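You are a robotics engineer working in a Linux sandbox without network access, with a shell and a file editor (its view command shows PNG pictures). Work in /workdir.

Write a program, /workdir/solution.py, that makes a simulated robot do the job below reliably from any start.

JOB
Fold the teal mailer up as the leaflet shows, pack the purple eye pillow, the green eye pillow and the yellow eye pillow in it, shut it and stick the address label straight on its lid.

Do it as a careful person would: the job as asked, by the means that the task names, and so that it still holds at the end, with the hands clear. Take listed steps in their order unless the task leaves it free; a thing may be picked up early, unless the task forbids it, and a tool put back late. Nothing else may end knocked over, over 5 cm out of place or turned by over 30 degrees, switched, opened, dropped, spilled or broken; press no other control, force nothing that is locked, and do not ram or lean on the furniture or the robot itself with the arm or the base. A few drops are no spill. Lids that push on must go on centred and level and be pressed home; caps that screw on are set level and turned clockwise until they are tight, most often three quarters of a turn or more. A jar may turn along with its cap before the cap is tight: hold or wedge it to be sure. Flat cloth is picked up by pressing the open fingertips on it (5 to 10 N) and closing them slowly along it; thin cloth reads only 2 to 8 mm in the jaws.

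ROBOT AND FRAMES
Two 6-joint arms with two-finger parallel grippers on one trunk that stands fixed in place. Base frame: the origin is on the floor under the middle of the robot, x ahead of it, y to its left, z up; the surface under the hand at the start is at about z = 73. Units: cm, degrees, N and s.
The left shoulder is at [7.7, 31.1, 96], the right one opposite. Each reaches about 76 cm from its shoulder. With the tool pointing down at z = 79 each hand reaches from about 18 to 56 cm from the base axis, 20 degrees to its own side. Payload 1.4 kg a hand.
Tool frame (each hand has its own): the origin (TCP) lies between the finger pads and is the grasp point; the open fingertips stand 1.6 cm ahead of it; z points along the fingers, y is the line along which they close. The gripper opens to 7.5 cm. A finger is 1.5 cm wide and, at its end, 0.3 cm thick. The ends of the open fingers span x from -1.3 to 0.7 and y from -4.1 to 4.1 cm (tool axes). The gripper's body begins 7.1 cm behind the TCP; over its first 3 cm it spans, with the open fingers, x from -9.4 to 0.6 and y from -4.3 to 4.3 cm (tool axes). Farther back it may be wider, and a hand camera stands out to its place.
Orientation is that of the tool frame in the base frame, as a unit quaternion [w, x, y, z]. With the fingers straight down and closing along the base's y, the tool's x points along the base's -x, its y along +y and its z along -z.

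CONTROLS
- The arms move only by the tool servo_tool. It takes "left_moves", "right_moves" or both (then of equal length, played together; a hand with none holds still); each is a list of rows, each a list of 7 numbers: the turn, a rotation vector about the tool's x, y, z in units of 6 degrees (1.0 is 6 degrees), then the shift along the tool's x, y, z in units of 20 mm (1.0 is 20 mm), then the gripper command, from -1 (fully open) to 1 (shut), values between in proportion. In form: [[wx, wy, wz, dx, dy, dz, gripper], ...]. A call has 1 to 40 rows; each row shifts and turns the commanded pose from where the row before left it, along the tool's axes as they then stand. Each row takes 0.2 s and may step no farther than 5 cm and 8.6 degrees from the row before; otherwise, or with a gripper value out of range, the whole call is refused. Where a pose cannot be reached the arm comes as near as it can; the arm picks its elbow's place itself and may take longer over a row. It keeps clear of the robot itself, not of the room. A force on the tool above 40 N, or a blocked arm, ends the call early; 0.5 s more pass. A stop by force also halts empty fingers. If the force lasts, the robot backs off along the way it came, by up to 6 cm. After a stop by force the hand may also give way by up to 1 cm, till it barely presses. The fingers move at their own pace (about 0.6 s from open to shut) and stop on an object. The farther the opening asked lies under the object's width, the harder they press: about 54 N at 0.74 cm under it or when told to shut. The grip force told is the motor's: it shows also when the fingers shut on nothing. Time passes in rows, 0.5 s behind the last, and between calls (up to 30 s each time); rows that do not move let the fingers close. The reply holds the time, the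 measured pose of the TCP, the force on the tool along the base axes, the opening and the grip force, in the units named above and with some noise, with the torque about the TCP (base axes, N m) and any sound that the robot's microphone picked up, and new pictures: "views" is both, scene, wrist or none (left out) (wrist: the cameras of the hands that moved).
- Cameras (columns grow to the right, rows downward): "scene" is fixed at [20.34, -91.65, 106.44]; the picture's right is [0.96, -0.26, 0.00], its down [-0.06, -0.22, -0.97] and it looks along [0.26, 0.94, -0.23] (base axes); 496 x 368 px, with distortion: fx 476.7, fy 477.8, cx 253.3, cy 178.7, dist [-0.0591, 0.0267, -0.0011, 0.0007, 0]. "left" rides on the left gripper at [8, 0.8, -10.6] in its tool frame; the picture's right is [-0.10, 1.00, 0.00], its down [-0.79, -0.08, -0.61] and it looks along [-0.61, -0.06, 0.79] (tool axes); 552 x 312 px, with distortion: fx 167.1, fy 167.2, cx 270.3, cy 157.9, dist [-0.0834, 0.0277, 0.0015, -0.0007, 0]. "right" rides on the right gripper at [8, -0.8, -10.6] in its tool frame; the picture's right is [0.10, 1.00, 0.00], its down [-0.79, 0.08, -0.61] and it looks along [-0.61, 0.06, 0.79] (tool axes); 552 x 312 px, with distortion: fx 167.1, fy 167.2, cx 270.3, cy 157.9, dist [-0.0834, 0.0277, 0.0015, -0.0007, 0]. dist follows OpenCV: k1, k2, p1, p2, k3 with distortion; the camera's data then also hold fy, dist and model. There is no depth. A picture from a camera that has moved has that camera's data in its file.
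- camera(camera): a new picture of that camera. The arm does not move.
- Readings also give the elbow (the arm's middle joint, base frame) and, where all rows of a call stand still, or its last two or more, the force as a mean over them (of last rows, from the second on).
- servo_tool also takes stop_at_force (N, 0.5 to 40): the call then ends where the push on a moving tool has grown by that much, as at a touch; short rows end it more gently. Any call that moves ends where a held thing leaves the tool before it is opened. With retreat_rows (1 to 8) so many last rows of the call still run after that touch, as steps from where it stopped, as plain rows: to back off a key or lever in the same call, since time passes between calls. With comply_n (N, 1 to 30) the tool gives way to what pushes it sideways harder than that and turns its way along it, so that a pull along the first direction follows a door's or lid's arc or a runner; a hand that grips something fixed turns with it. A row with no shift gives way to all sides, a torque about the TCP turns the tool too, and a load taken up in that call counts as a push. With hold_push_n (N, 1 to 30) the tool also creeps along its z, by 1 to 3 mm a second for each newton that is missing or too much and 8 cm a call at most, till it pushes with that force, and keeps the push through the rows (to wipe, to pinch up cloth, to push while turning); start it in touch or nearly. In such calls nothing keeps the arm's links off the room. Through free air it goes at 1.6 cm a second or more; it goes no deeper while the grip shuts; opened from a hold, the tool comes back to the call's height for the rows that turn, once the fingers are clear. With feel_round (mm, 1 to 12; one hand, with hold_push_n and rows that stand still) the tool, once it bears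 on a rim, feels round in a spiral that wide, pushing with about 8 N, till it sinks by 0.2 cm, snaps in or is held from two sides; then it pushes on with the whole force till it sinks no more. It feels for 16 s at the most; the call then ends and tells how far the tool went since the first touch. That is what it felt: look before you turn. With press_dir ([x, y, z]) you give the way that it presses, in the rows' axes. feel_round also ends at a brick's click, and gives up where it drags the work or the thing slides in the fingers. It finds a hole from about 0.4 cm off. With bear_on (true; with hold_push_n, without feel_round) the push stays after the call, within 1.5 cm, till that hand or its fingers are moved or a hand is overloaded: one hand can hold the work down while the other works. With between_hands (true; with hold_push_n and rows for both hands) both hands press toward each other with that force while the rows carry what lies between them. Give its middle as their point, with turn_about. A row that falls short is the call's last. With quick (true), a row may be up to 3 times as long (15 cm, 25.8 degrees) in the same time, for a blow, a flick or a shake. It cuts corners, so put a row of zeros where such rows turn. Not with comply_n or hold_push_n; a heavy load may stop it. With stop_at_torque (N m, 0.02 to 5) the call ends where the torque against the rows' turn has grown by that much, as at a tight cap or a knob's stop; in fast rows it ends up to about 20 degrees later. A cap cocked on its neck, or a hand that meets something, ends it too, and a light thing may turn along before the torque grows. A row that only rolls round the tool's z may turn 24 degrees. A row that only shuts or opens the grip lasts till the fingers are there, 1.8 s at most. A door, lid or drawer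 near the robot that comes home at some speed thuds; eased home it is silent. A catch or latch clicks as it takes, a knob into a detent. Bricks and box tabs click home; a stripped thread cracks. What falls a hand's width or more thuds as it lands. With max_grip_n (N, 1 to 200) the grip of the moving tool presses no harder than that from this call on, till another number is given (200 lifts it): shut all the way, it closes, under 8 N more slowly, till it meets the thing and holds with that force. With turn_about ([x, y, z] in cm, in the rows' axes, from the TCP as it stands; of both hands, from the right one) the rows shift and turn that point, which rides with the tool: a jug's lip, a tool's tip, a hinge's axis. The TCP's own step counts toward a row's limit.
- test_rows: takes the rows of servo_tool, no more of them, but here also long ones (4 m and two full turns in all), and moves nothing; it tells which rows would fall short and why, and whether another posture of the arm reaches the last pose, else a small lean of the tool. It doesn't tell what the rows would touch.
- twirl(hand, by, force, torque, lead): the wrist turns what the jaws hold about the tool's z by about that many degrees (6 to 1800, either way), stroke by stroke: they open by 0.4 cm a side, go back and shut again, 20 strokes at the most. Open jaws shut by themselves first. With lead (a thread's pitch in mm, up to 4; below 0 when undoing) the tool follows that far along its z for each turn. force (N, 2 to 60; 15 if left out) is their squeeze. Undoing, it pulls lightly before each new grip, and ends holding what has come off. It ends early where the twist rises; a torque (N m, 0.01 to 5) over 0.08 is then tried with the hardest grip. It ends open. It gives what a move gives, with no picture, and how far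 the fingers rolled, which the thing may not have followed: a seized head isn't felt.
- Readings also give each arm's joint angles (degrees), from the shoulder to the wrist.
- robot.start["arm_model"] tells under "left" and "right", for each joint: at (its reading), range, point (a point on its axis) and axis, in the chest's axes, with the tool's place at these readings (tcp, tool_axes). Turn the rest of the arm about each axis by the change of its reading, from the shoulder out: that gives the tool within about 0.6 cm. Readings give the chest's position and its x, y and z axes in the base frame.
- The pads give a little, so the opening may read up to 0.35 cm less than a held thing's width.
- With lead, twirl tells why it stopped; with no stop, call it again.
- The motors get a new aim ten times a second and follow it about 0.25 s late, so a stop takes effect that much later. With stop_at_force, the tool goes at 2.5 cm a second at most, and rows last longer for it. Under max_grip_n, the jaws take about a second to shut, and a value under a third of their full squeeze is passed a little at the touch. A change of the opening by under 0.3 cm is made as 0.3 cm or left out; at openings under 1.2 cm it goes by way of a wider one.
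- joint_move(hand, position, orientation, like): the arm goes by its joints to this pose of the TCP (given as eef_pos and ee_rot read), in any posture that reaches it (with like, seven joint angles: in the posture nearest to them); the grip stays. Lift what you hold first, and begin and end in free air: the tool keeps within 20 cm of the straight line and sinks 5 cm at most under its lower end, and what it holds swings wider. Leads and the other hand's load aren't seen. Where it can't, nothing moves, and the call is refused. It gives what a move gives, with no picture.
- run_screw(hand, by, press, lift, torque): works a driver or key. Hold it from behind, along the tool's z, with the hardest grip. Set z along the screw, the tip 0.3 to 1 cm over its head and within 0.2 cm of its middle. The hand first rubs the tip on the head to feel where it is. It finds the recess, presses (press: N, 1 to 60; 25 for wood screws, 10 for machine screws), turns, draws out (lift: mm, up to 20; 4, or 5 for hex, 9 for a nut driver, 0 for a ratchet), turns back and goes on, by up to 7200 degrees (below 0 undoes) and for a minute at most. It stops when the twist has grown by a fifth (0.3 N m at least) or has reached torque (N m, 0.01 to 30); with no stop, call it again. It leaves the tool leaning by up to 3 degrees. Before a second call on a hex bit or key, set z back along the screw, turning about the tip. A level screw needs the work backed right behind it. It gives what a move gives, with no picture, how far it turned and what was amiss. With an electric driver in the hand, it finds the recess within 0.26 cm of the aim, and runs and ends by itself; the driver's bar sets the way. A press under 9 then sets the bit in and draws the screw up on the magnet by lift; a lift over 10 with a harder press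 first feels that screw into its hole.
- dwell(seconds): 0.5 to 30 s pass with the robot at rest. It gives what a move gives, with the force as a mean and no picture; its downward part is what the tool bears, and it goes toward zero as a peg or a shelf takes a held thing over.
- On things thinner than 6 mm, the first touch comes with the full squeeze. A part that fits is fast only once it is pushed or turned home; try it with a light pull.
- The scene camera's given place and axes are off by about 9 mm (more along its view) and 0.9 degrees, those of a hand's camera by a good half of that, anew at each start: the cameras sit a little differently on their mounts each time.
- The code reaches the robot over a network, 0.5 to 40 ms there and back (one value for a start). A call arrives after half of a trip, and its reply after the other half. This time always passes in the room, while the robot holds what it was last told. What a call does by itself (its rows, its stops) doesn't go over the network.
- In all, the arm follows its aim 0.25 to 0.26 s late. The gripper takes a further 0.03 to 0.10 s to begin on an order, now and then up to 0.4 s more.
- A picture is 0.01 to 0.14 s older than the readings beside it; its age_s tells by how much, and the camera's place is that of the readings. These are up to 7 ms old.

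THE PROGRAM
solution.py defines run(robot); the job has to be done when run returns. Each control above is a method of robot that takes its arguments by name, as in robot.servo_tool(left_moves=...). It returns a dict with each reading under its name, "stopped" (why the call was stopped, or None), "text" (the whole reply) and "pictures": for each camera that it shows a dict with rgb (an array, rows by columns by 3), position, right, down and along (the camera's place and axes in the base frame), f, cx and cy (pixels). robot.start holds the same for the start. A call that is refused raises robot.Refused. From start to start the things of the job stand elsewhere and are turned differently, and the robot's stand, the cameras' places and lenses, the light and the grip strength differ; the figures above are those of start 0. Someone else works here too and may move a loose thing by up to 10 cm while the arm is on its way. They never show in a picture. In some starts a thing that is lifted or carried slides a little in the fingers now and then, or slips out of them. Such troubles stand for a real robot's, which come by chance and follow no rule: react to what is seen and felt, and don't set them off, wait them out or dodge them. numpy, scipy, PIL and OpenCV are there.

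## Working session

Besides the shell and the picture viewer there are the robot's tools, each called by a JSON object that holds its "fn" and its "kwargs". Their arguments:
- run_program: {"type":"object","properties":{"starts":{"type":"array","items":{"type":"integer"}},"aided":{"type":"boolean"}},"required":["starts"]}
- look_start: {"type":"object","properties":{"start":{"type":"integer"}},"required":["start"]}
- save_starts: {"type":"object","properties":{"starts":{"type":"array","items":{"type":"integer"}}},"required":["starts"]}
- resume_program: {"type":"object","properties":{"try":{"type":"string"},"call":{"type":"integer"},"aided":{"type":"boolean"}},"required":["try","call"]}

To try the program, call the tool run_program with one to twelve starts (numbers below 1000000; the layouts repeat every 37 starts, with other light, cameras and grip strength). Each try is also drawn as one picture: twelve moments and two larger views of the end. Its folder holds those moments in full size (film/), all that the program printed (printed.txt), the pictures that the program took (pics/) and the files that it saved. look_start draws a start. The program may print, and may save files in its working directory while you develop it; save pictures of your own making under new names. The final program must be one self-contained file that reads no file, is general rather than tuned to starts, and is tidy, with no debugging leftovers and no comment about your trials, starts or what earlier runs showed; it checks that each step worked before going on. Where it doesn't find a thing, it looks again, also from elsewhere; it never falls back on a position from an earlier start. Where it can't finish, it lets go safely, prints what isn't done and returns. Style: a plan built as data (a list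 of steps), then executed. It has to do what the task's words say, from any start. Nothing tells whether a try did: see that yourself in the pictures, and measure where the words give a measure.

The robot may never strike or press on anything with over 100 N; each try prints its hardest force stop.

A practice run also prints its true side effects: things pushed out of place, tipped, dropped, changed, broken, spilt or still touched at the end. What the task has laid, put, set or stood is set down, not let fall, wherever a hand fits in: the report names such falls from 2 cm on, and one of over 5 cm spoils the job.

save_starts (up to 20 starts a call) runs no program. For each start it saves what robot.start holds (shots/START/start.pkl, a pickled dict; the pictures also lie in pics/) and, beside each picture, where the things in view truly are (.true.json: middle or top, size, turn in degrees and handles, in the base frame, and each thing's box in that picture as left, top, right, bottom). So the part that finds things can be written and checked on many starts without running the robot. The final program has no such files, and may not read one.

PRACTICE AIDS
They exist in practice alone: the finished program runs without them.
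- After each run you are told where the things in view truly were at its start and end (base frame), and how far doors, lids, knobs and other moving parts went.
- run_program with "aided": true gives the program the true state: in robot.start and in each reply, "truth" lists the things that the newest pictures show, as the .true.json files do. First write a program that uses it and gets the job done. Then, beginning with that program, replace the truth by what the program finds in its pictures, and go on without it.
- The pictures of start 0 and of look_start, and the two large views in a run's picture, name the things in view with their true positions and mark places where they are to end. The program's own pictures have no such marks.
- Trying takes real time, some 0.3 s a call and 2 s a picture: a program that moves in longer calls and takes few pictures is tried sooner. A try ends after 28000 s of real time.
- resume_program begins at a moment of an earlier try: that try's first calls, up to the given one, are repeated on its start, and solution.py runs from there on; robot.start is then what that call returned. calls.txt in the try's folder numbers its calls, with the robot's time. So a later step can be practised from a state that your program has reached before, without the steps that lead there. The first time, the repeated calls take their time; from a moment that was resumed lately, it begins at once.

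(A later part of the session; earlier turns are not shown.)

```bash
cd /workdir && cat src/2_arms.py src/7a_poses.py
```

```text
# ---------------------------------------------------------------- the arms

STIFFNESS = vec(80, 80, 80, 10, 10, 10)
PLAY = vec(.22, .32, .3, .28, .3, .25)
RANGE = vec((-148, 173), (-88, 118), (22, 175), (-88, 88), (2, 178), (-118, 118))
MOST_GIVE = 7.2  # with a finger on the table and the wrist bent by more degrees than this, the arm counts as blocked
SURE_ELBOW = 38  # with the elbow straighter than this, the hand is far from where it is read
UPPER, FORE, LINK, WRIST = 26.4, vec(-6, 0, 24.5), 7.39, vec(4.4, 0, 16.63)
FINGER, PALM, MOTOR, CAMERA, JOINT, FOREARM, UPPER_ARM = range(7)
# Spread of the errors of joint zeros, tool shift and turn, shoulder shift and turn, and joint scales.
ERROR_SPREAD = np.repeat([3, .1, .3, .7, .6, .8], [6, 3, 3, 3, 3, 6])


def hand_balls(opening, side):
    """Balls (x, y, z, radius, part) that fill the hand, in the tool frame."""
    balls = []
    for z, back, thick in ((1.3, -.9, .35), (0, -1.6, .6), (-1.5, -2.6, 1), (-3, -4, 1.4), (-4.5, -5.6, 1.9),
                           (-6, -7.6, 2.4)):
        r = max(thick / 2, .3)
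        balls += [(x, k * (opening + thick) / 2, z, r, FINGER)
                  for k in (-1, 1) for x in np.linspace(back + r, .6 - r, max(2, int((.6 - back) / 1.2)))]
    balls += [(x, y, -8.6, 1.6, PALM) for x in (-7.9, -5.5, -3.3, -.9) for y in (-3.3, -1.1, 1.1, 3.3)]
    balls += [(-4.4, 0, z, 3, MOTOR) for z in (-12, -14.5, -17, -19)]
    balls += [(x, 0, -11, 1, CAMERA) for x in (0, 2, 4, 6)] + [(8.5, .8 * side, -11.2, 1.8, CAMERA)]
    return np.array(balls)


class Arm:
    """Kinematics of one arm, both as its motors read it and as it truly stands."""

    def __init__(self, chest, hand):
        self.side = SIDE[hand]
        self.base = vec(*chest) + vec(6, 30 * self.side, 0)
        self.errors, self.offset, self.load = np.zeros(len(ERROR_SPREAD)), ZERO, np.zeros((0, 5))

    def chain(self, q):
        """Tool place and orientation as read, and a point on and the direction of each joint's axis."""
        q, k = np.moveaxis(q, -1, 0), self.side
        R1 = rot(EZ, -k * q[0])
        R2, R3, R4 = (R1 @ rot(EY, a) for a in np.cumsum(q[1:4], 0))
        R = R4 @ rot(EX, k * (90 - q[4])) @ rot(EZ, -k * q[5])
        P2 = self.base + 2 * R1[..., 0]
        P3 = P2 + UPPER * R2[..., 2]
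        P4 = P3 + R3 @ FORE
        P5 = P4 + LINK * R4[..., 2]
        points = np.stack([P2 * 0 + self.base, P2, P3, P4, P5, P5], -2)
        axes = np.stack([-k * R1[..., 2], R1[..., 1], R1[..., 1], R1[..., 1], -k * R4[..., 0], -k * R[..., 2]], -2)
        return P5 + R @ WRIST, R, points, axes

    def inverse(self, p, R):
        """The joint angles at which the tool is read at this pose."""
        C, k, fore = p - R @ WRIST - self.base, self.side, norm(FORE)
        yaw = np.degrees(np.arctan2(C[..., 1], C[..., 0]))
        M = rot(EZ, -yaw) @ R
        pitch = np.degrees(np.arctan2(M[..., 0, 2], M[..., 2, 2]) + np.pi / 4) % 360 - 45
        r, z = norm(C[..., :2]) - 2 - LINK * sind(pitch), C[..., 2] - LINK * cosd(pitch)
        bend = np.arccos(np.clip((r * r + z * z - UPPER ** 2 - fore ** 2) / (2 * UPPER * fore), -1, 1))
        q2 = np.degrees(np.arctan2(r, z) - np.arctan2(fore * np.sin(bend), UPPER + fore * np.cos(bend)))
        q3 = np.degrees(bend - np.arctan2(FORE[0], FORE[2]))
        q5 = 90 + k * np.degrees(np.arcsin(np.clip(M[..., 1, 2], -1, 1)))
        q6 = -k * np.degrees(np.arctan2(M[..., 1, 0], M[..., 1, 1]))
        return np.stack([-k * yaw, q2, q3, pitch - q2 - q3, q5, q6], -1)

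    def true(self, q, errors=None):
        """Where the tool truly is at these joint readings."""
        e, offset = (self.errors, self.offset) if errors is None else (errors, ZERO)
        p, R = self.chain(q + e[:6] + e[18:] * (q - vec(30, 40, 95, 40, 90, 0)) / 57)[:2]
        lean, foot = from_rotvec(np.radians(e[15:18])), self.base - 4.1 * EZ
        R = lean @ R
        return foot + offset + e[12:15] + (p - foot) @ lean.T + R @ e[6:9], R @ from_rotvec(np.radians(e[9:12]))

    def solve(self, p, R):
        """The joint readings at which the tool truly has this pose."""
        aim_p, aim_R = p, R
        for _ in range(5):
            q = self.inverse(aim_p, aim_R)
            got_p, got_R = self.true(q)
            aim_p, aim_R = aim_p + p - got_p, R @ flip(got_R) @ aim_R
        return q

    def nearest(self, p, R, at=ZERO):
        """As solve, but within the joints' ranges: the tool point `at` keeps its place and the orientation gives."""
        q, low, high = self.solve(p, R), RANGE[:, 0] + 2.5, RANGE[:, 1] - 2.5
        if ((q >= low) & (q <= high)).all():
            return q
        for _ in range(12):
            q = np.clip(q, low, high)
            (got_p, got_R), (points, axes) = self.true(q), self.chain(q)[2:]
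            place = got_p + got_R @ at
            miss = np.concatenate([p + R @ at - place, 2 * to_rotvec(R @ flip(got_R))], -1)
            J = np.concatenate([np.cross(axes, place[..., None, :] - points), 2 * axes], -1)
            free = np.ones(q.shape, bool)
            for _ in range(3):
                K = J * free[..., None]
                step = np.linalg.solve(K @ flip(K) + .02 * np.eye(6), K @ miss[..., None])[..., 0]
                free &= ~((q <= low) & (step < 0) | (q >= high) & (step > 0))
            q = q + np.clip(np.degrees(step) * free, -15, 15)
        return np.clip(q, low, high)

    def joints(self, way):
        return self.nearest(way.point(), way.R, way.at)

    def miss(self, q, way):
        """By how many cm and degrees the tool misses a waypoint."""
        p, R = self.true(q)
        return norm(way.p - p - R @ way.at), np.degrees(norm(to_rotvec(way.R @ R.T)))

    @staticmethod
    def margin(q):
        return np.minimum(q - RANGE[:, 0], RANGE[:, 1] - q).min(-1)

    def sag(self, q, way, share):
        """How far the soft joints must be commanded beyond q to exert that share of a waypoint's load."""
        p, R, points, axes = self.chain(q)
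        levers = np.cross(axes, (p + R @ way.at)[..., None, :] - points) / 100
        return np.degrees((levers @ way.F + axes @ way.T) * share / STIFFNESS)

    def balls(self, q, opening):
        """Centres, radii and parts of balls that fill the arm."""
        p, R = self.true(q)
        points, axes = (np.moveaxis(a, -2, 0)[..., None, :] for a in self.chain(q)[2:])
        hand, t = np.r_[hand_balls(opening, self.side), self.load], np.linspace(0, 1, 8)[:, None]
        along = unit(points[3] - points[2])
        knee = points[2] + along * 1.4 + np.cross(along, axes[2]) * 5.8
        centres = [p[..., None, :] + hand[:, :3] @ flip(R), points[4] + self.side * 5.45 * axes[4], points[3],
                   knee + (points[3] - knee) * t, points[1] + (points[2] - points[1]) * t]
        return (np.concatenate(centres, -2), np.r_[hand[:, 3], 3.4, 4, [3.3] * 8, [3.8] * 8],
                np.r_[hand[:, 4], JOINT, JOINT, [FOREARM] * 8, [UPPER_ARM] * 8])


def clearance(balls, other=None, card=None, blocks=None, fingers=False):
    """Room to spare at each posture, by obstacle. The fingers may touch the card unless `fingers` is set."""
    C, r, part = balls
    room = {'table': np.where(part > FINGER, C[..., 2] - 1.2, 999) - TABLE,
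            'shelf': np.hypot(np.maximum(C[..., 0] - 16.5, 0), np.maximum(C[..., 2] - 83.4, 0)) - 1.8,
            'shoulder': norm(np.maximum(np.abs(np.abs(C) - vec(8, 30, 90)) - vec(7, 5, 9), 0)) - 1.2}
    room['shelf'][..., part == MOTOR] -= 1
    room['shelf'][..., part >= FOREARM] = room['shoulder'][..., part >= JOINT] = 99
    if other is not None:
        room['arm'] = (norm(C[..., None, :] - other[0]) - other[1]).min(-1) - 2.2
    if card is not None:
        room['card'] = np.where(fingers | (part > FINGER), card.query(C)[0] - .5, 99)
    for name, block in (blocks or {}).items():
        room[name] = block.distance(C) - block.room
    return {name: (d - r).min(-1) for name, d in room.items()}


class Driver:
    """Leads the arms through waypoints, allowing for their calibration, softness and friction."""

    def __init__(self, robot):
        self.robot, self.last, self.adrift = robot, robot.start, set()
        self.clicks = self.blockings = 0
        self.arm = {h: Arm(robot.start['chest position'], h) for h in HANDS}
        self.command, self.way, self.aim, self.lead, self.trim = {}, {}, {}, {}, {}
        for h in HANDS:
            self.restart(h, self.opening(h))

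    def reading(self, h):
        return vec(*self.last[h + '_eef_pos']), Rotation.from_quat(np.roll(self.last[h + '_ee_rot'], -1)).as_matrix()

    def q(self, h):
        return self.arm[h].inverse(*self.reading(h))

    def pose(self, h):
        return self.arm[h].true(self.q(h))

    def point(self, h, at):
        p, R = self.pose(h)
        return p + R @ at

    def opening(self, h):
        return self.last[h + '_opening']

    def force(self, h):
        return vec(*self.last[h + '_ft_force'])

    def balls(self, h):
        return self.arm[h].balls(self.q(h), self.opening(h))

    def restart(self, h, opening):
        """Go on from where the arm is."""
        self.command[h], self.aim[h], self.way[h] = self.reading(h), self.q(h), Way(*self.pose(h), opening)
        self.lead[h], self.trim[h] = np.zeros(6), np.zeros(6)

    def recalibrate(self, h, errors):
        self.arm[h].errors = errors
        self.way[h] = Way(*self.arm[h].true(self.aim[h]), self.way[h].o)

    def set_offset(self, h, offset):
        self.way[h], self.arm[h].offset = self.way[h].but(offset - self.arm[h].offset), offset

    def heard(self, reply):
        self.last = reply
        self.clicks += reply['text'].count('click')
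        return reply

    def wait(self, seconds):
        self.heard(self.robot.dwell(seconds=seconds))

    def leg(self, h, end, q_end, rows):
        """The poses to command, row by row, on the way to the next waypoint."""
        arm, start, t = self.arm[h], self.way[h], np.arange(1, rows + 1)[:, None] / rows
        if end.joint:
            Q, self.trim[h] = self.aim[h] + (q_end - self.aim[h]) * t, np.zeros(6)
        else:
            R = start.R @ from_rotvec(to_rotvec(start.R.T @ end.R) * t)
            Q = arm.nearest(start.point(end.at) * (1 - t) + end.p * t - R @ end.at, R, end.at)
        lead = []
        for step in np.diff(Q, axis=0, prepend=[self.aim[h]]):
            self.lead[h] = np.clip(self.lead[h] + 1.5 * step, -PLAY, PLAY)
            lead.append(self.lead[h])
        self.way[h], self.aim[h] = end, q_end
        places, turns = arm.chain(Q + lead + self.trim[h] + arm.sag(Q, start, 1 - t) + arm.sag(Q, end, t))[:2]
        return [(p, R, end.o) for p, R in zip(places, turns)]

    def goals(self, ways, speed, turn):
        ends = {h: [self.arm[h].joints(w) for w in ws] for h, ws in ways.items()}
        for h, ws in ways.items():
            if any((self.arm[h].miss(q, w) > vec(1.5, 25)).any() for q, w in zip(ends[h], ws)):
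                raise Trouble(f'the {h} hand cannot reach')
        goals = {h: [] for h in ways}
        for i in range(len(next(iter(ways.values())))):
            seconds = .2
            for h, ws in ways.items():
                a, b = self.way[h], ws[i]
                seconds = max(seconds, np.abs(ends[h][i] - self.aim[h]).max() / max(turn, 40), norm(b.F - a.F) / 12,
                              norm(b.p - a.point(b.at)) / speed, np.degrees(norm(to_rotvec(a.R.T @ b.R))) / turn)
            for h, ws in ways.items():
                end = ws[i].but(o=self.way[h].o if ws[i].o is None else ws[i].o, joint=ws[i].joint)
                goals[h] += self.leg(h, end, ends[h][i], int(np.ceil(seconds * 5 - 1e-3)))
        return goals

    def rows(self, goals):
        """The servo rows that lead through these commanded poses, and the goal that each row serves."""
        rows, now, serves = {h: [] for h in goals}, dict(self.command), []
        for i in range(len(next(iter(goals.values())))):
            steps = {h: (g[i][0] - now[h][0], to_rotvec(now[h][1].T @ g[i][1])) for h, g in goals.items()}
            n = int(max(max(norm(d) / 4.8, np.degrees(norm(w)) / 8.4) for d, w in steps.values())) + 1
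            serves += [i] * n
            for h, (d, w) in steps.items():
                grip = np.clip(1 - goals[h][i][2] / 3.75, -1, 1)
                rows[h] += [np.r_[np.degrees(w) / 6 / n, d @ now[h][1] @ from_rotvec(w * j / n) / n / 2, grip].tolist()
                            for j in range(n)]
                now[h] = goals[h][i][:2]
        return rows, serves

    def move(self, ways, speed=10, turn=35, hold=0, grip=None):
        """Move one hand, or both together, through a waypoint or a list of them."""
        ways = {h: w if isinstance(w, list) else [w] for h, w in ways.items()}
        goals = {h: g + g[-1:] * hold for h, g in self.goals(ways, speed, turn).items()}
        for _ in range(6):
            stop, done = self.play(goals, {'max_grip_n': grip} if grip else {})
            if not stop:
                self.command.update({h: g[-1][:2] for h, g in goals.items()})
                return self.synchronise(*self.adrift)
            if 'held thing' not in stop:
                break
            # Card that slides through the fingers on purpose ends the call too: play the remaining rows.
            goals = {h: g[done:] for h, g in goals.items()}
            self.command.update({h: g[0][:2] for h, g in goals.items()})
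            self.synchronise(*HANDS)
        self.blockings += 'blocked' in stop
        self.wait(1)
        for h in HANDS:
            self.restart(h, self.way[h].o)
        self.synchronise(*HANDS)
        raise Trouble(stop)

    def play(self, goals, options):
        """Gives the reason, if the rows were cut short, and the goal at which that was."""
        rows, serves = self.rows(goals)
        for first in range(0, len(serves), 40):
            part = {h + '_moves': r[first:first + 40] for h, r in rows.items()}
            reply = self.heard(self.robot.servo_tool(**part, **options))
            stop = reply['stopped'] or ('a pose is out of reach' if 'out of reach' in reply['text'] else '')
            if stop:
                row = re.search(r'row (\d+)', stop)
                return stop, serves[min(first + int(row[1]) - 1 if row else first, len(serves) - 1)]
        return None, None

    def synchronise(self, *hands):
        """Rows are steps from the commanded pose, which is unknown after a stop: give that pose outright."""
        for h in hands:
            p, R = self.command[h]
            try:
                self.heard(self.robot.joint_move(hand=h, position=p.tolist(), like=self.last[h + '_joint angles'],
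                                                 orientation=np.roll(Rotation.from_matrix(R).as_quat(), 1).tolist()))
                self.adrift.discard(h)
            except self.robot.Refused:
                self.adrift.add(h)

    def settle(self, h, tolerance=.15):
        """Trim away what the hand has come to rest off its waypoint, unless something holds it off."""
        way = self.way[h]
        for _ in range(3):
            miss, twist = self.arm[h].miss(self.q(h), Way(*self.arm[h].true(self.aim[h])))
            if miss < tolerance and twist < 6 * tolerance or norm(self.force(h)) > 22:
                break
            self.trim[h] = self.trim[h] + self.aim[h] - self.q(h)
            self.move({h: way.but()})


# ---------------------------------------------------------------- how the hands stand to the card

def flat_pinch(card, u, v, length, R, opening):
    """One finger on a crease at (u, v), the other beyond the edge of the panel; the tool point is the former."""
    out = card.towards(0, np.sign(v))
    R = rot(np.cross(out, EZ), -2.3) @ R
    at = tip(-np.sign(R[:, 1] @ out) * (opening / 2 + .15), -.3 - .7 * np.clip(8 * R[2, 0], -1, 1))
    return Way(card.at(u, v, .25) - out * max(opening - length - .45, .15), R, opening, at)


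def rolled(card, way, a):
    """A flat pinch, rolled about its crease so that the panel rises."""
    return way.turned(way.p, rot(card.towards(np.sign((way.p - card.centre) @ card.axes()[:, 1]), 0), a))


def pin(card, u, v, *tilts):
    return Way(card.at(u, v, .3), card.ori(*tilts), 0, tip())


def under_lid(card, a, rest=0, o=None, du=None):
    """The left hand's lower finger bears the lid while the back wall stands at a degrees."""
    along, behind = card.towards(cosd(a), 0, sind(a)), lambda a: card.towards(sind(a), 0, -cosd(a))
    r, o = ramp(a, 8, 12, 25, 9, 100, 9, 135, 9.8), (.7 if a < 60 else 2.5) if o is None else o
    du = ramp(a, 10, -.2, 40, -.25, 70, -.3, 90, -.3, 115, -.12, 145, -.1) if du is None else du
    wrist = card.towards(du, 1, ramp(a, 10, .4, 25, .3, 60, .25, 90, .3, 115, .35, 145, .42))
    p = card.at(6.65, ramp(a, 8, 10.5, 25, 8.6, 70, 8.6, 100, 8.9), .15) + r * along + .3 * behind(a)
    R = frame(-wrist, y=behind(a - ramp(a, 90, 0, 115, 15)))
    return Way(p, R, o, tip(o / 2 + .15), -behind(a) * crease(a, 21, rest) / r)


def under_wing(card, v):
    return under_lid(card, 3, o=3).slack(p=card.at(19, v, .4))


def round_lid(card, a):
    """Open fingers on either side of the lid, and the way there."""
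    way = under_lid(card, a, du=0).slack(o=6, at=tip(1.1))
    return [way.but(card.towards(0, 8, 2.4)), way]


def behind_wall(card, a, rest=0, push=0, out=0):
    """Shut fingers behind the lid and, farther over, behind the back wall itself."""
    r, behind = ramp(a, 80, 10, 90, 9.5, 102, 8, 115, 5.3), card.towards(sind(a), 0, -cosd(a))
    p = card.at(6.65 + r * cosd(a), ramp(a, 80, 9, 102, 8) + out, .15 + r * sind(a)) + .45 * behind
    tilt, lean = ramp(a, 80, 62, 115, 40, 140, 20), ramp(a, 60, 12, 75, 5, 115, -15, 140, -10)
    R = card.ori(tilt, lean, ramp(a, 80, 75, 140, 62))
    return Way(p, R, 0, tip(), -behind * (push + crease(a, 21, rest) / r))


def ear_handle(card, a, o=0, out=0):
    """The left front ear between the fingers, with the front wall at a degrees."""
    R, swing = card.axes() @ rot(EY, a), ramp(a, 0, 0, 20, 12, 45, 25, 70, 33)
    up, along = -R[:, 0], R @ vec(0, cosd(30), sind(30))
    fingers = frame(-along * cosd(swing) - up * sind(swing), y=R @ vec(0, sind(30), -cosd(30)))
    force = R[:, 2] * crease(a, 21) / 3.4 * (o == 0)
    return Way(card.at(-6.65, 10.5 + out, .15) + 3.6 * up + 2.2 * along, fingers, o, tip(), force)


def wall_clamp(card, o, push=9, u=-6.1):
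    """The right hand's rear finger stands on the base, behind the front wall."""
    return Way(card.at(u, -7.5, .3), card.ori(-20, 2 * (o < 1), 90), o, tip(-o / 2), -push * EZ)


def behind_ear(card, h, wall, a):
    """Shut fingers that push an ear which stands at a degrees."""
    k, name = SIDE[h], f'{h} {wall} ear'
    R, t = card.frames({name: a})[name]
    if wall == 'back':
        u = ramp(a, 30, 9.5, 80, 9.95)
        tilts = (ramp(a, 10, -12, 60, -25, 100, -35, 150, -42), k * ramp(a, 0, 47, 100, 32, 165, 22),
                 k * ramp(a, 20, 0, 60, 15))
    else:
        u, tilts = -9.95, (ramp(a, 100, 0, 150, 10), k * ramp(a, 100, 20, 150, 30), k * 30)
    p = t + R @ vec(u, k * 14.8, ramp(a, -26, -1.9, 0, -1.3, 60, -.7))
    return Way(p, card.ori(*tilts), 0, tip(), R[:, 2] * crease(a, 6) / 4.3)


def beside_ear(card, h, wall, a):
    """From where the fingers get behind an ear."""
    return behind_ear(card, h, wall, a).slack(card.towards(0, 3 * SIDE[h], 2.5) if wall == 'back' else 5 * EZ)


def ear_tips(card, a, o=0, push=0):
    """The tips of both left ears between the fingers, with the back wall at a degrees."""
    p = card.on('left back ear', 7.85, 16.15, 0, {'back': a, 'left back ear': 90})
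    return Way(p, card.ori(ramp(a, 70, -52, 91, -40)), o, tip(), -push * EZ)


def before_wing(card, h, u):
    return Way(card.at(u, SIDE[h] * 13.4, 13.5), card.ori(-40, SIDE[h] * 25), 0, tip(x=-1))


def under_side(card, h, v):
    return Way(card.at(0, SIDE[h] * v, .8), card.ori(-33, SIDE[h] * 48), 0, tip())


def rolling(card, h, outer, bend, r, lean, o=None):
    """One finger on the inner wall, r from its crease. With no opening given, the other bears the outer wall."""
    def way(a):
        return vec(cosd(a), sind(a))

    k, top, inner = SIDE[h], ramp(bend, 0, 0, 40, 9, 100, 16, 150, 25, 180, 70), outer + bend
    lever, normal = 6.53 * way(outer) + .68 * way(outer + top) + r * way(inner), way(inner + 90)
    p, force = vec(10.8, .15) + lever - .33 * normal, normal * crease(outer, 13) / max(lever @ way(inner), 8)
    if outer > 80:
        force = ramp(inner, 140, -1.5, 180, -2, 255, -1), min(normal[1] * (crease(bend - top, 13) / r + .7), -.5)
    if o is None:
        o = max((.15 - (lever - .33 * normal) @ way(outer - 90)) / (way(-lean) @ way(outer - 90)) - .15, .9)
    R = card.ori(ramp(inner, 205, -33, 255, -42), k * lean)
    return Way(card.at(1.5, k * p[0], p[1]), R, o, tip(-k * (o / 2 + .15)), card.towards(0, k * force[0], force[1]))


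def rolls(card, h, flat):
    """The waypoints that roll a side wall up and over, as far as 55 degrees past level."""
    rising = ((10, 12, 4.8), (14, 20, 4.4), (25, 35, 3.8), (40, 48, 3.5)) if flat else (
        (6, 46, 2.4), (18, 50, 2.4), (32, 54, 2.6), (45, 57, 3))
    return [rolling(card, h, *stage) for stage in (
        *((*stage, 50, 0) for stage in rising), (56, 60, 3.4, 50, 3), (67, 66, 3.8, 50, 6.5), (80, 72, 4.2, 50),
        (91, 90, 4.6, 36), (91, 115, 4.7, 20), (91, 145, 4.6, 8))]


def side_grip(card, h, u, z, tilt, o):
    return Way(card.at(u, SIDE[h] * 10.46, z), card.ori(tilt), o, tip())


def palm_on_side(card, h, o):
    return Way(card.at(-4.3, SIDE[h] * 10.46, 7.2), card.ori(-50.5), o, vec(.5, 0, -7.1))


def face_grip(card, h, name, u, v, swing, o, angles, forward=0, up=1):
    """Fingers from the side on both faces of the lid or one of its flaps."""
    R, t = card.frames(angles)[name]
    fingers = R @ frame((-sind(swing), -SIDE[h] * cosd(swing), 0), x=-EX * up)
    return Way(t + R @ vec(u, SIDE[h] * v, forward), fingers, o, tip())


def tuck_grip(card, a, o=0, v=6.8):
    way = face_grip(card, LEFT, 'tuck', 29.3, v, 15, o, {'tuck': a}, up=-1)
    return way.but(T=card.towards(0, -1) * crease(a, 19) / 100 * (o == 0))


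def wing_grip(card, h, a, o=0, v=11.8):
    way = face_grip(card, h, f'{h} wing', 20.3, v, 32, o, {f'{h} wing': a})
    return way.but(T=-SIDE[h] * EZ * crease(a, 12) / 100 * (o == 0))


def beside_lid(card, h, a, gap, v):
    """One finger behind the lid, which stands at a degrees, and the other so far in front of it."""
    u, swing = (20.6, 15) if h == LEFT else (21.6, 17)
    return face_grip(card, h, 'lid', u, v, swing, gap + .8, {'lid': a}, gap / 2 - .4)


def behind_wing(card, h, a, rest):
    r = ramp(a, 40, 2.7, 90, 3.7, 120, 4)
    way = beside_lid(card, h, card.angle['lid'], r * sind(a) + .15, 9.7 + r * cosd(a) + .15 * sind(a))
    return way.but(F=card.towards(0, -SIDE[h]) * crease(a + 4, 12, rest) / r * sind(a))


def lid_grip(card, h, a, share=1.):
    """The lid and its folded wing between the fingers, with its hinge pressed down."""
    way, force = beside_lid(card, h, a, 1.1, 6.6), -5 * EZ
    torque = np.cross(card.at(6.65, SIDE[h] * 7, 6.65) - way.p, force) + card.towards(0, -1) * crease(a, 19)
    return way.but(o=0, F=force * share, T=torque * share / 100)


def backstop(card):
    return Way(card.at(7.3, 2, 5.6), card.ori(47, 0, 75), 0, tip())


def straddle(card, lid, tuck, r, tilt, o=None):
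    """One finger on the tuck flap, r from its crease, and the other on the lid."""
    def way(a):
        return card.towards(-sind(a), 0, cosd(a))

    corner, across = card.at(6.65, 0, 6.66) + 12.94 * way(lid), card.towards(cosd(tilt), 0, -sind(tilt))
    p, normal = corner + r * way(lid + tuck) - .15 * way(lid + tuck + 90), -way(lid + 90)
    if o is None:
        o = np.clip(((corner - p) @ normal + .15) / (across @ normal), 0, 7.5)
    R = frame(card.towards(-sind(tilt), 0, -cosd(tilt)), x=card.towards(0, -1))
    bend = crease(tuck, 19, 49) / r
    pull = (crease(lid, 21, 30) - bend * (r + 12.94 * cosd(tuck))) / (12.94 * sind(tuck))
    force = bend * way(lid + tuck + 90) + pull * way(lid + tuck)
    return Way(p, R @ rot(EY, -10), o, tip(-np.sign(R[:, 1] @ across) * o / 2), force)


def level_pinch(p, heading, dip, o):
    """Fingers one above the other."""
    return Way(p, frame(vec(cosd(heading) * cosd(dip), sind(heading) * cosd(dip), -sind(dip)), y=-EZ), o, tip())


def label_hold(swing):
    """How the fingers hold the label: their swing from its long side, and their place along and across it."""
    return swing, -3.2, -swing / 40


def label_grip(label, hold, o=0):
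    """The end of the label that hangs over its feeder, between the fingers."""
    swing, along, across = hold
    return level_pinch(label.centre + label.R @ vec(along, across, 0), label.yaw + swing, 30, o)


def on_lid(card, u, z=0):
    """A point of the line along which the label is to lie."""
    return card.on('lid', 19.7 - u, -2, -.15 - z)


def laying(card, hold, a, z=0):
    """The held end of the label, which leans by a degrees and whose far end is z above the lid."""
    swing, along, across = hold
    p = on_lid(card, 4.5 - (4.5 - along) * cosd(a), (4.5 - along) * sind(a) + z) + card.towards(0, across)
    return level_pinch(p, card.yaw + swing, np.clip(a - 3, 22, 30), 0)


def showing(card):
    """The held label, with its face to the left hand."""
    return level_pinch(card.at(-7, 0, 15), 60, 28, 0)


def watching(point, axes, slant, roll):
    """The left hand's camera looks at a point from 19 cm, about along the z of these axes."""
    return Way(point, axes @ rot(EY, slant) @ rot(EZ, roll) @ rot(EY, -16) @ DOWN, 7.5, vec(2.8, .8, 7.7))


def on_label(card, u, *tilts):
    return Way(on_lid(card, u), card.ori(*tilts), 0, tip())


def pillow_grip(pillow, turn, tilt, along, lean, twist=0):
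    p = pillow.centre + rot(EZ, pillow.yaw + turn) @ vec(along, 0, -.55 + 3 * abs(sind(lean)) + .5 * abs(sind(tilt)))
    return Way(p, rot(EZ, pillow.yaw + turn + twist) @ rot(EX, -lean) @ rot(EY, tilt) @ DOWN, 7.5, tip())


def pillow_balls(pillow, way):
    """Balls that fill a pillow, in the frame of the tool that has gripped it."""
    points = pillow.centre + vec(*itertools.product((-5, -2.5, 2.5, 5), (-1.8, 1.8), (0,))) @ pillow.R.T
    return np.c_[(points - way.point()) @ way.R, np.full((len(points), 2), (.9, FINGER))]


def stacked(card, level):
    return Block(card.at(1, 0, .3 + PILLOW[2] * (level + .5)), card.yaw + 90, PILLOW, 0)


# The waypoints that decide where the card should lie for each part of the work.

def flat_work(card):
    pinch = flat_pinch(card, 19.6, 9.7, 5.34, card.ori(-35), 6.6)
    return {LEFT: [pinch, rolled(card, pinch, 38), under_wing(card, 16.7),
                   *(under_lid(card, a) for a in (8, 25, 55, 90, 120, 146)), round_lid(card, 70)[0],
                   behind_wall(card, 59, out=8), *(behind_wall(card, a) for a in (70, 110, 156))],
            RIGHT: [pin(card, -3.4, -8.4, -10, -50), pin(card, -5.2, -14.8, 5, -35)]}


def front_work(card):
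    card = card.copy(angles={'front': 86, 'back': 75})
    return {LEFT: [flat_pinch(card, -9.5, 10.5, 6.02, card.ori(), 7.3), ear_handle(card, 0, 2.2, 5),
                   ear_handle(card, 70), round_lid(card, 80)[0], ear_tips(card, 69), ear_tips(card, 87),
                   *(behind_ear(card, LEFT, wall, a) for wall in ('front', 'back') for a in (-26, 60, 160))],
            RIGHT: [pin(card, .5, -6, -22, -25), wall_clamp(card, 7.5), wall_clamp(card, 0)]}


def side_work(card, h):
    card = card.copy(angles={'front': 86, 'back': 90})
    return {h: [under_side(card, h, 25.7), *rolls(card, h, True), palm_on_side(card, h, 0),
                before_wing(card, h, 11.2), beside_ear(card, h, 'back', -26),
                *(behind_ear(card, h, wall, a) for wall in ('front', 'back') for a in (-26, 60, 160))],
            OTHER[h]: [ear_tips(card, 87) if h == RIGHT else side_grip(card, RIGHT, 1.5, 1, -38, 0)]}


def lid_work(card):
    card = card.copy(angles={'back': 90})
    ways = {h: [wing_grip(card, h, 3, 3.5, 17.5), wing_grip(card, h, 78), beside_lid(card, h, 0, 1.7, 16.5),
                lid_grip(card, h, 0)] for h in HANDS}
    ways[LEFT] += [tuck_grip(card, 0, 3, 12), tuck_grip(card, 50), tuck_grip(card, 104), lid_grip(card, LEFT, 58)]
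    ways[RIGHT] += [side_grip(card, RIGHT, -1, 3, -42, 0)]
    return ways


def pack_work(card):
    return {LEFT: [pillow_grip(stacked(card, 0), 180, tilt, 0, -12).but(z * EZ) for tilt in (0, -20) for z in (0, 9)],
            RIGHT: [side_grip(card, RIGHT, -1, 3, -42, 0)]}


def shut_work(card):
    card, hold = card.copy(angles={'back': 90, 'lid': 90}), label_hold(0)
    return {LEFT: [backstop(card).but(card.towards(1.5, 0, 1)), beside_lid(card, LEFT, 29, 3.4, 15),
                   lid_grip(card, LEFT, 29)],
            RIGHT: [straddle(card, 30, 49, 3.9, -20), straddle(card, 56, 114, 3.6, -30), laying(card, hold, 33, 3),
                    laying(card, hold, 6).but(card.towards(-5, 0))]}
```

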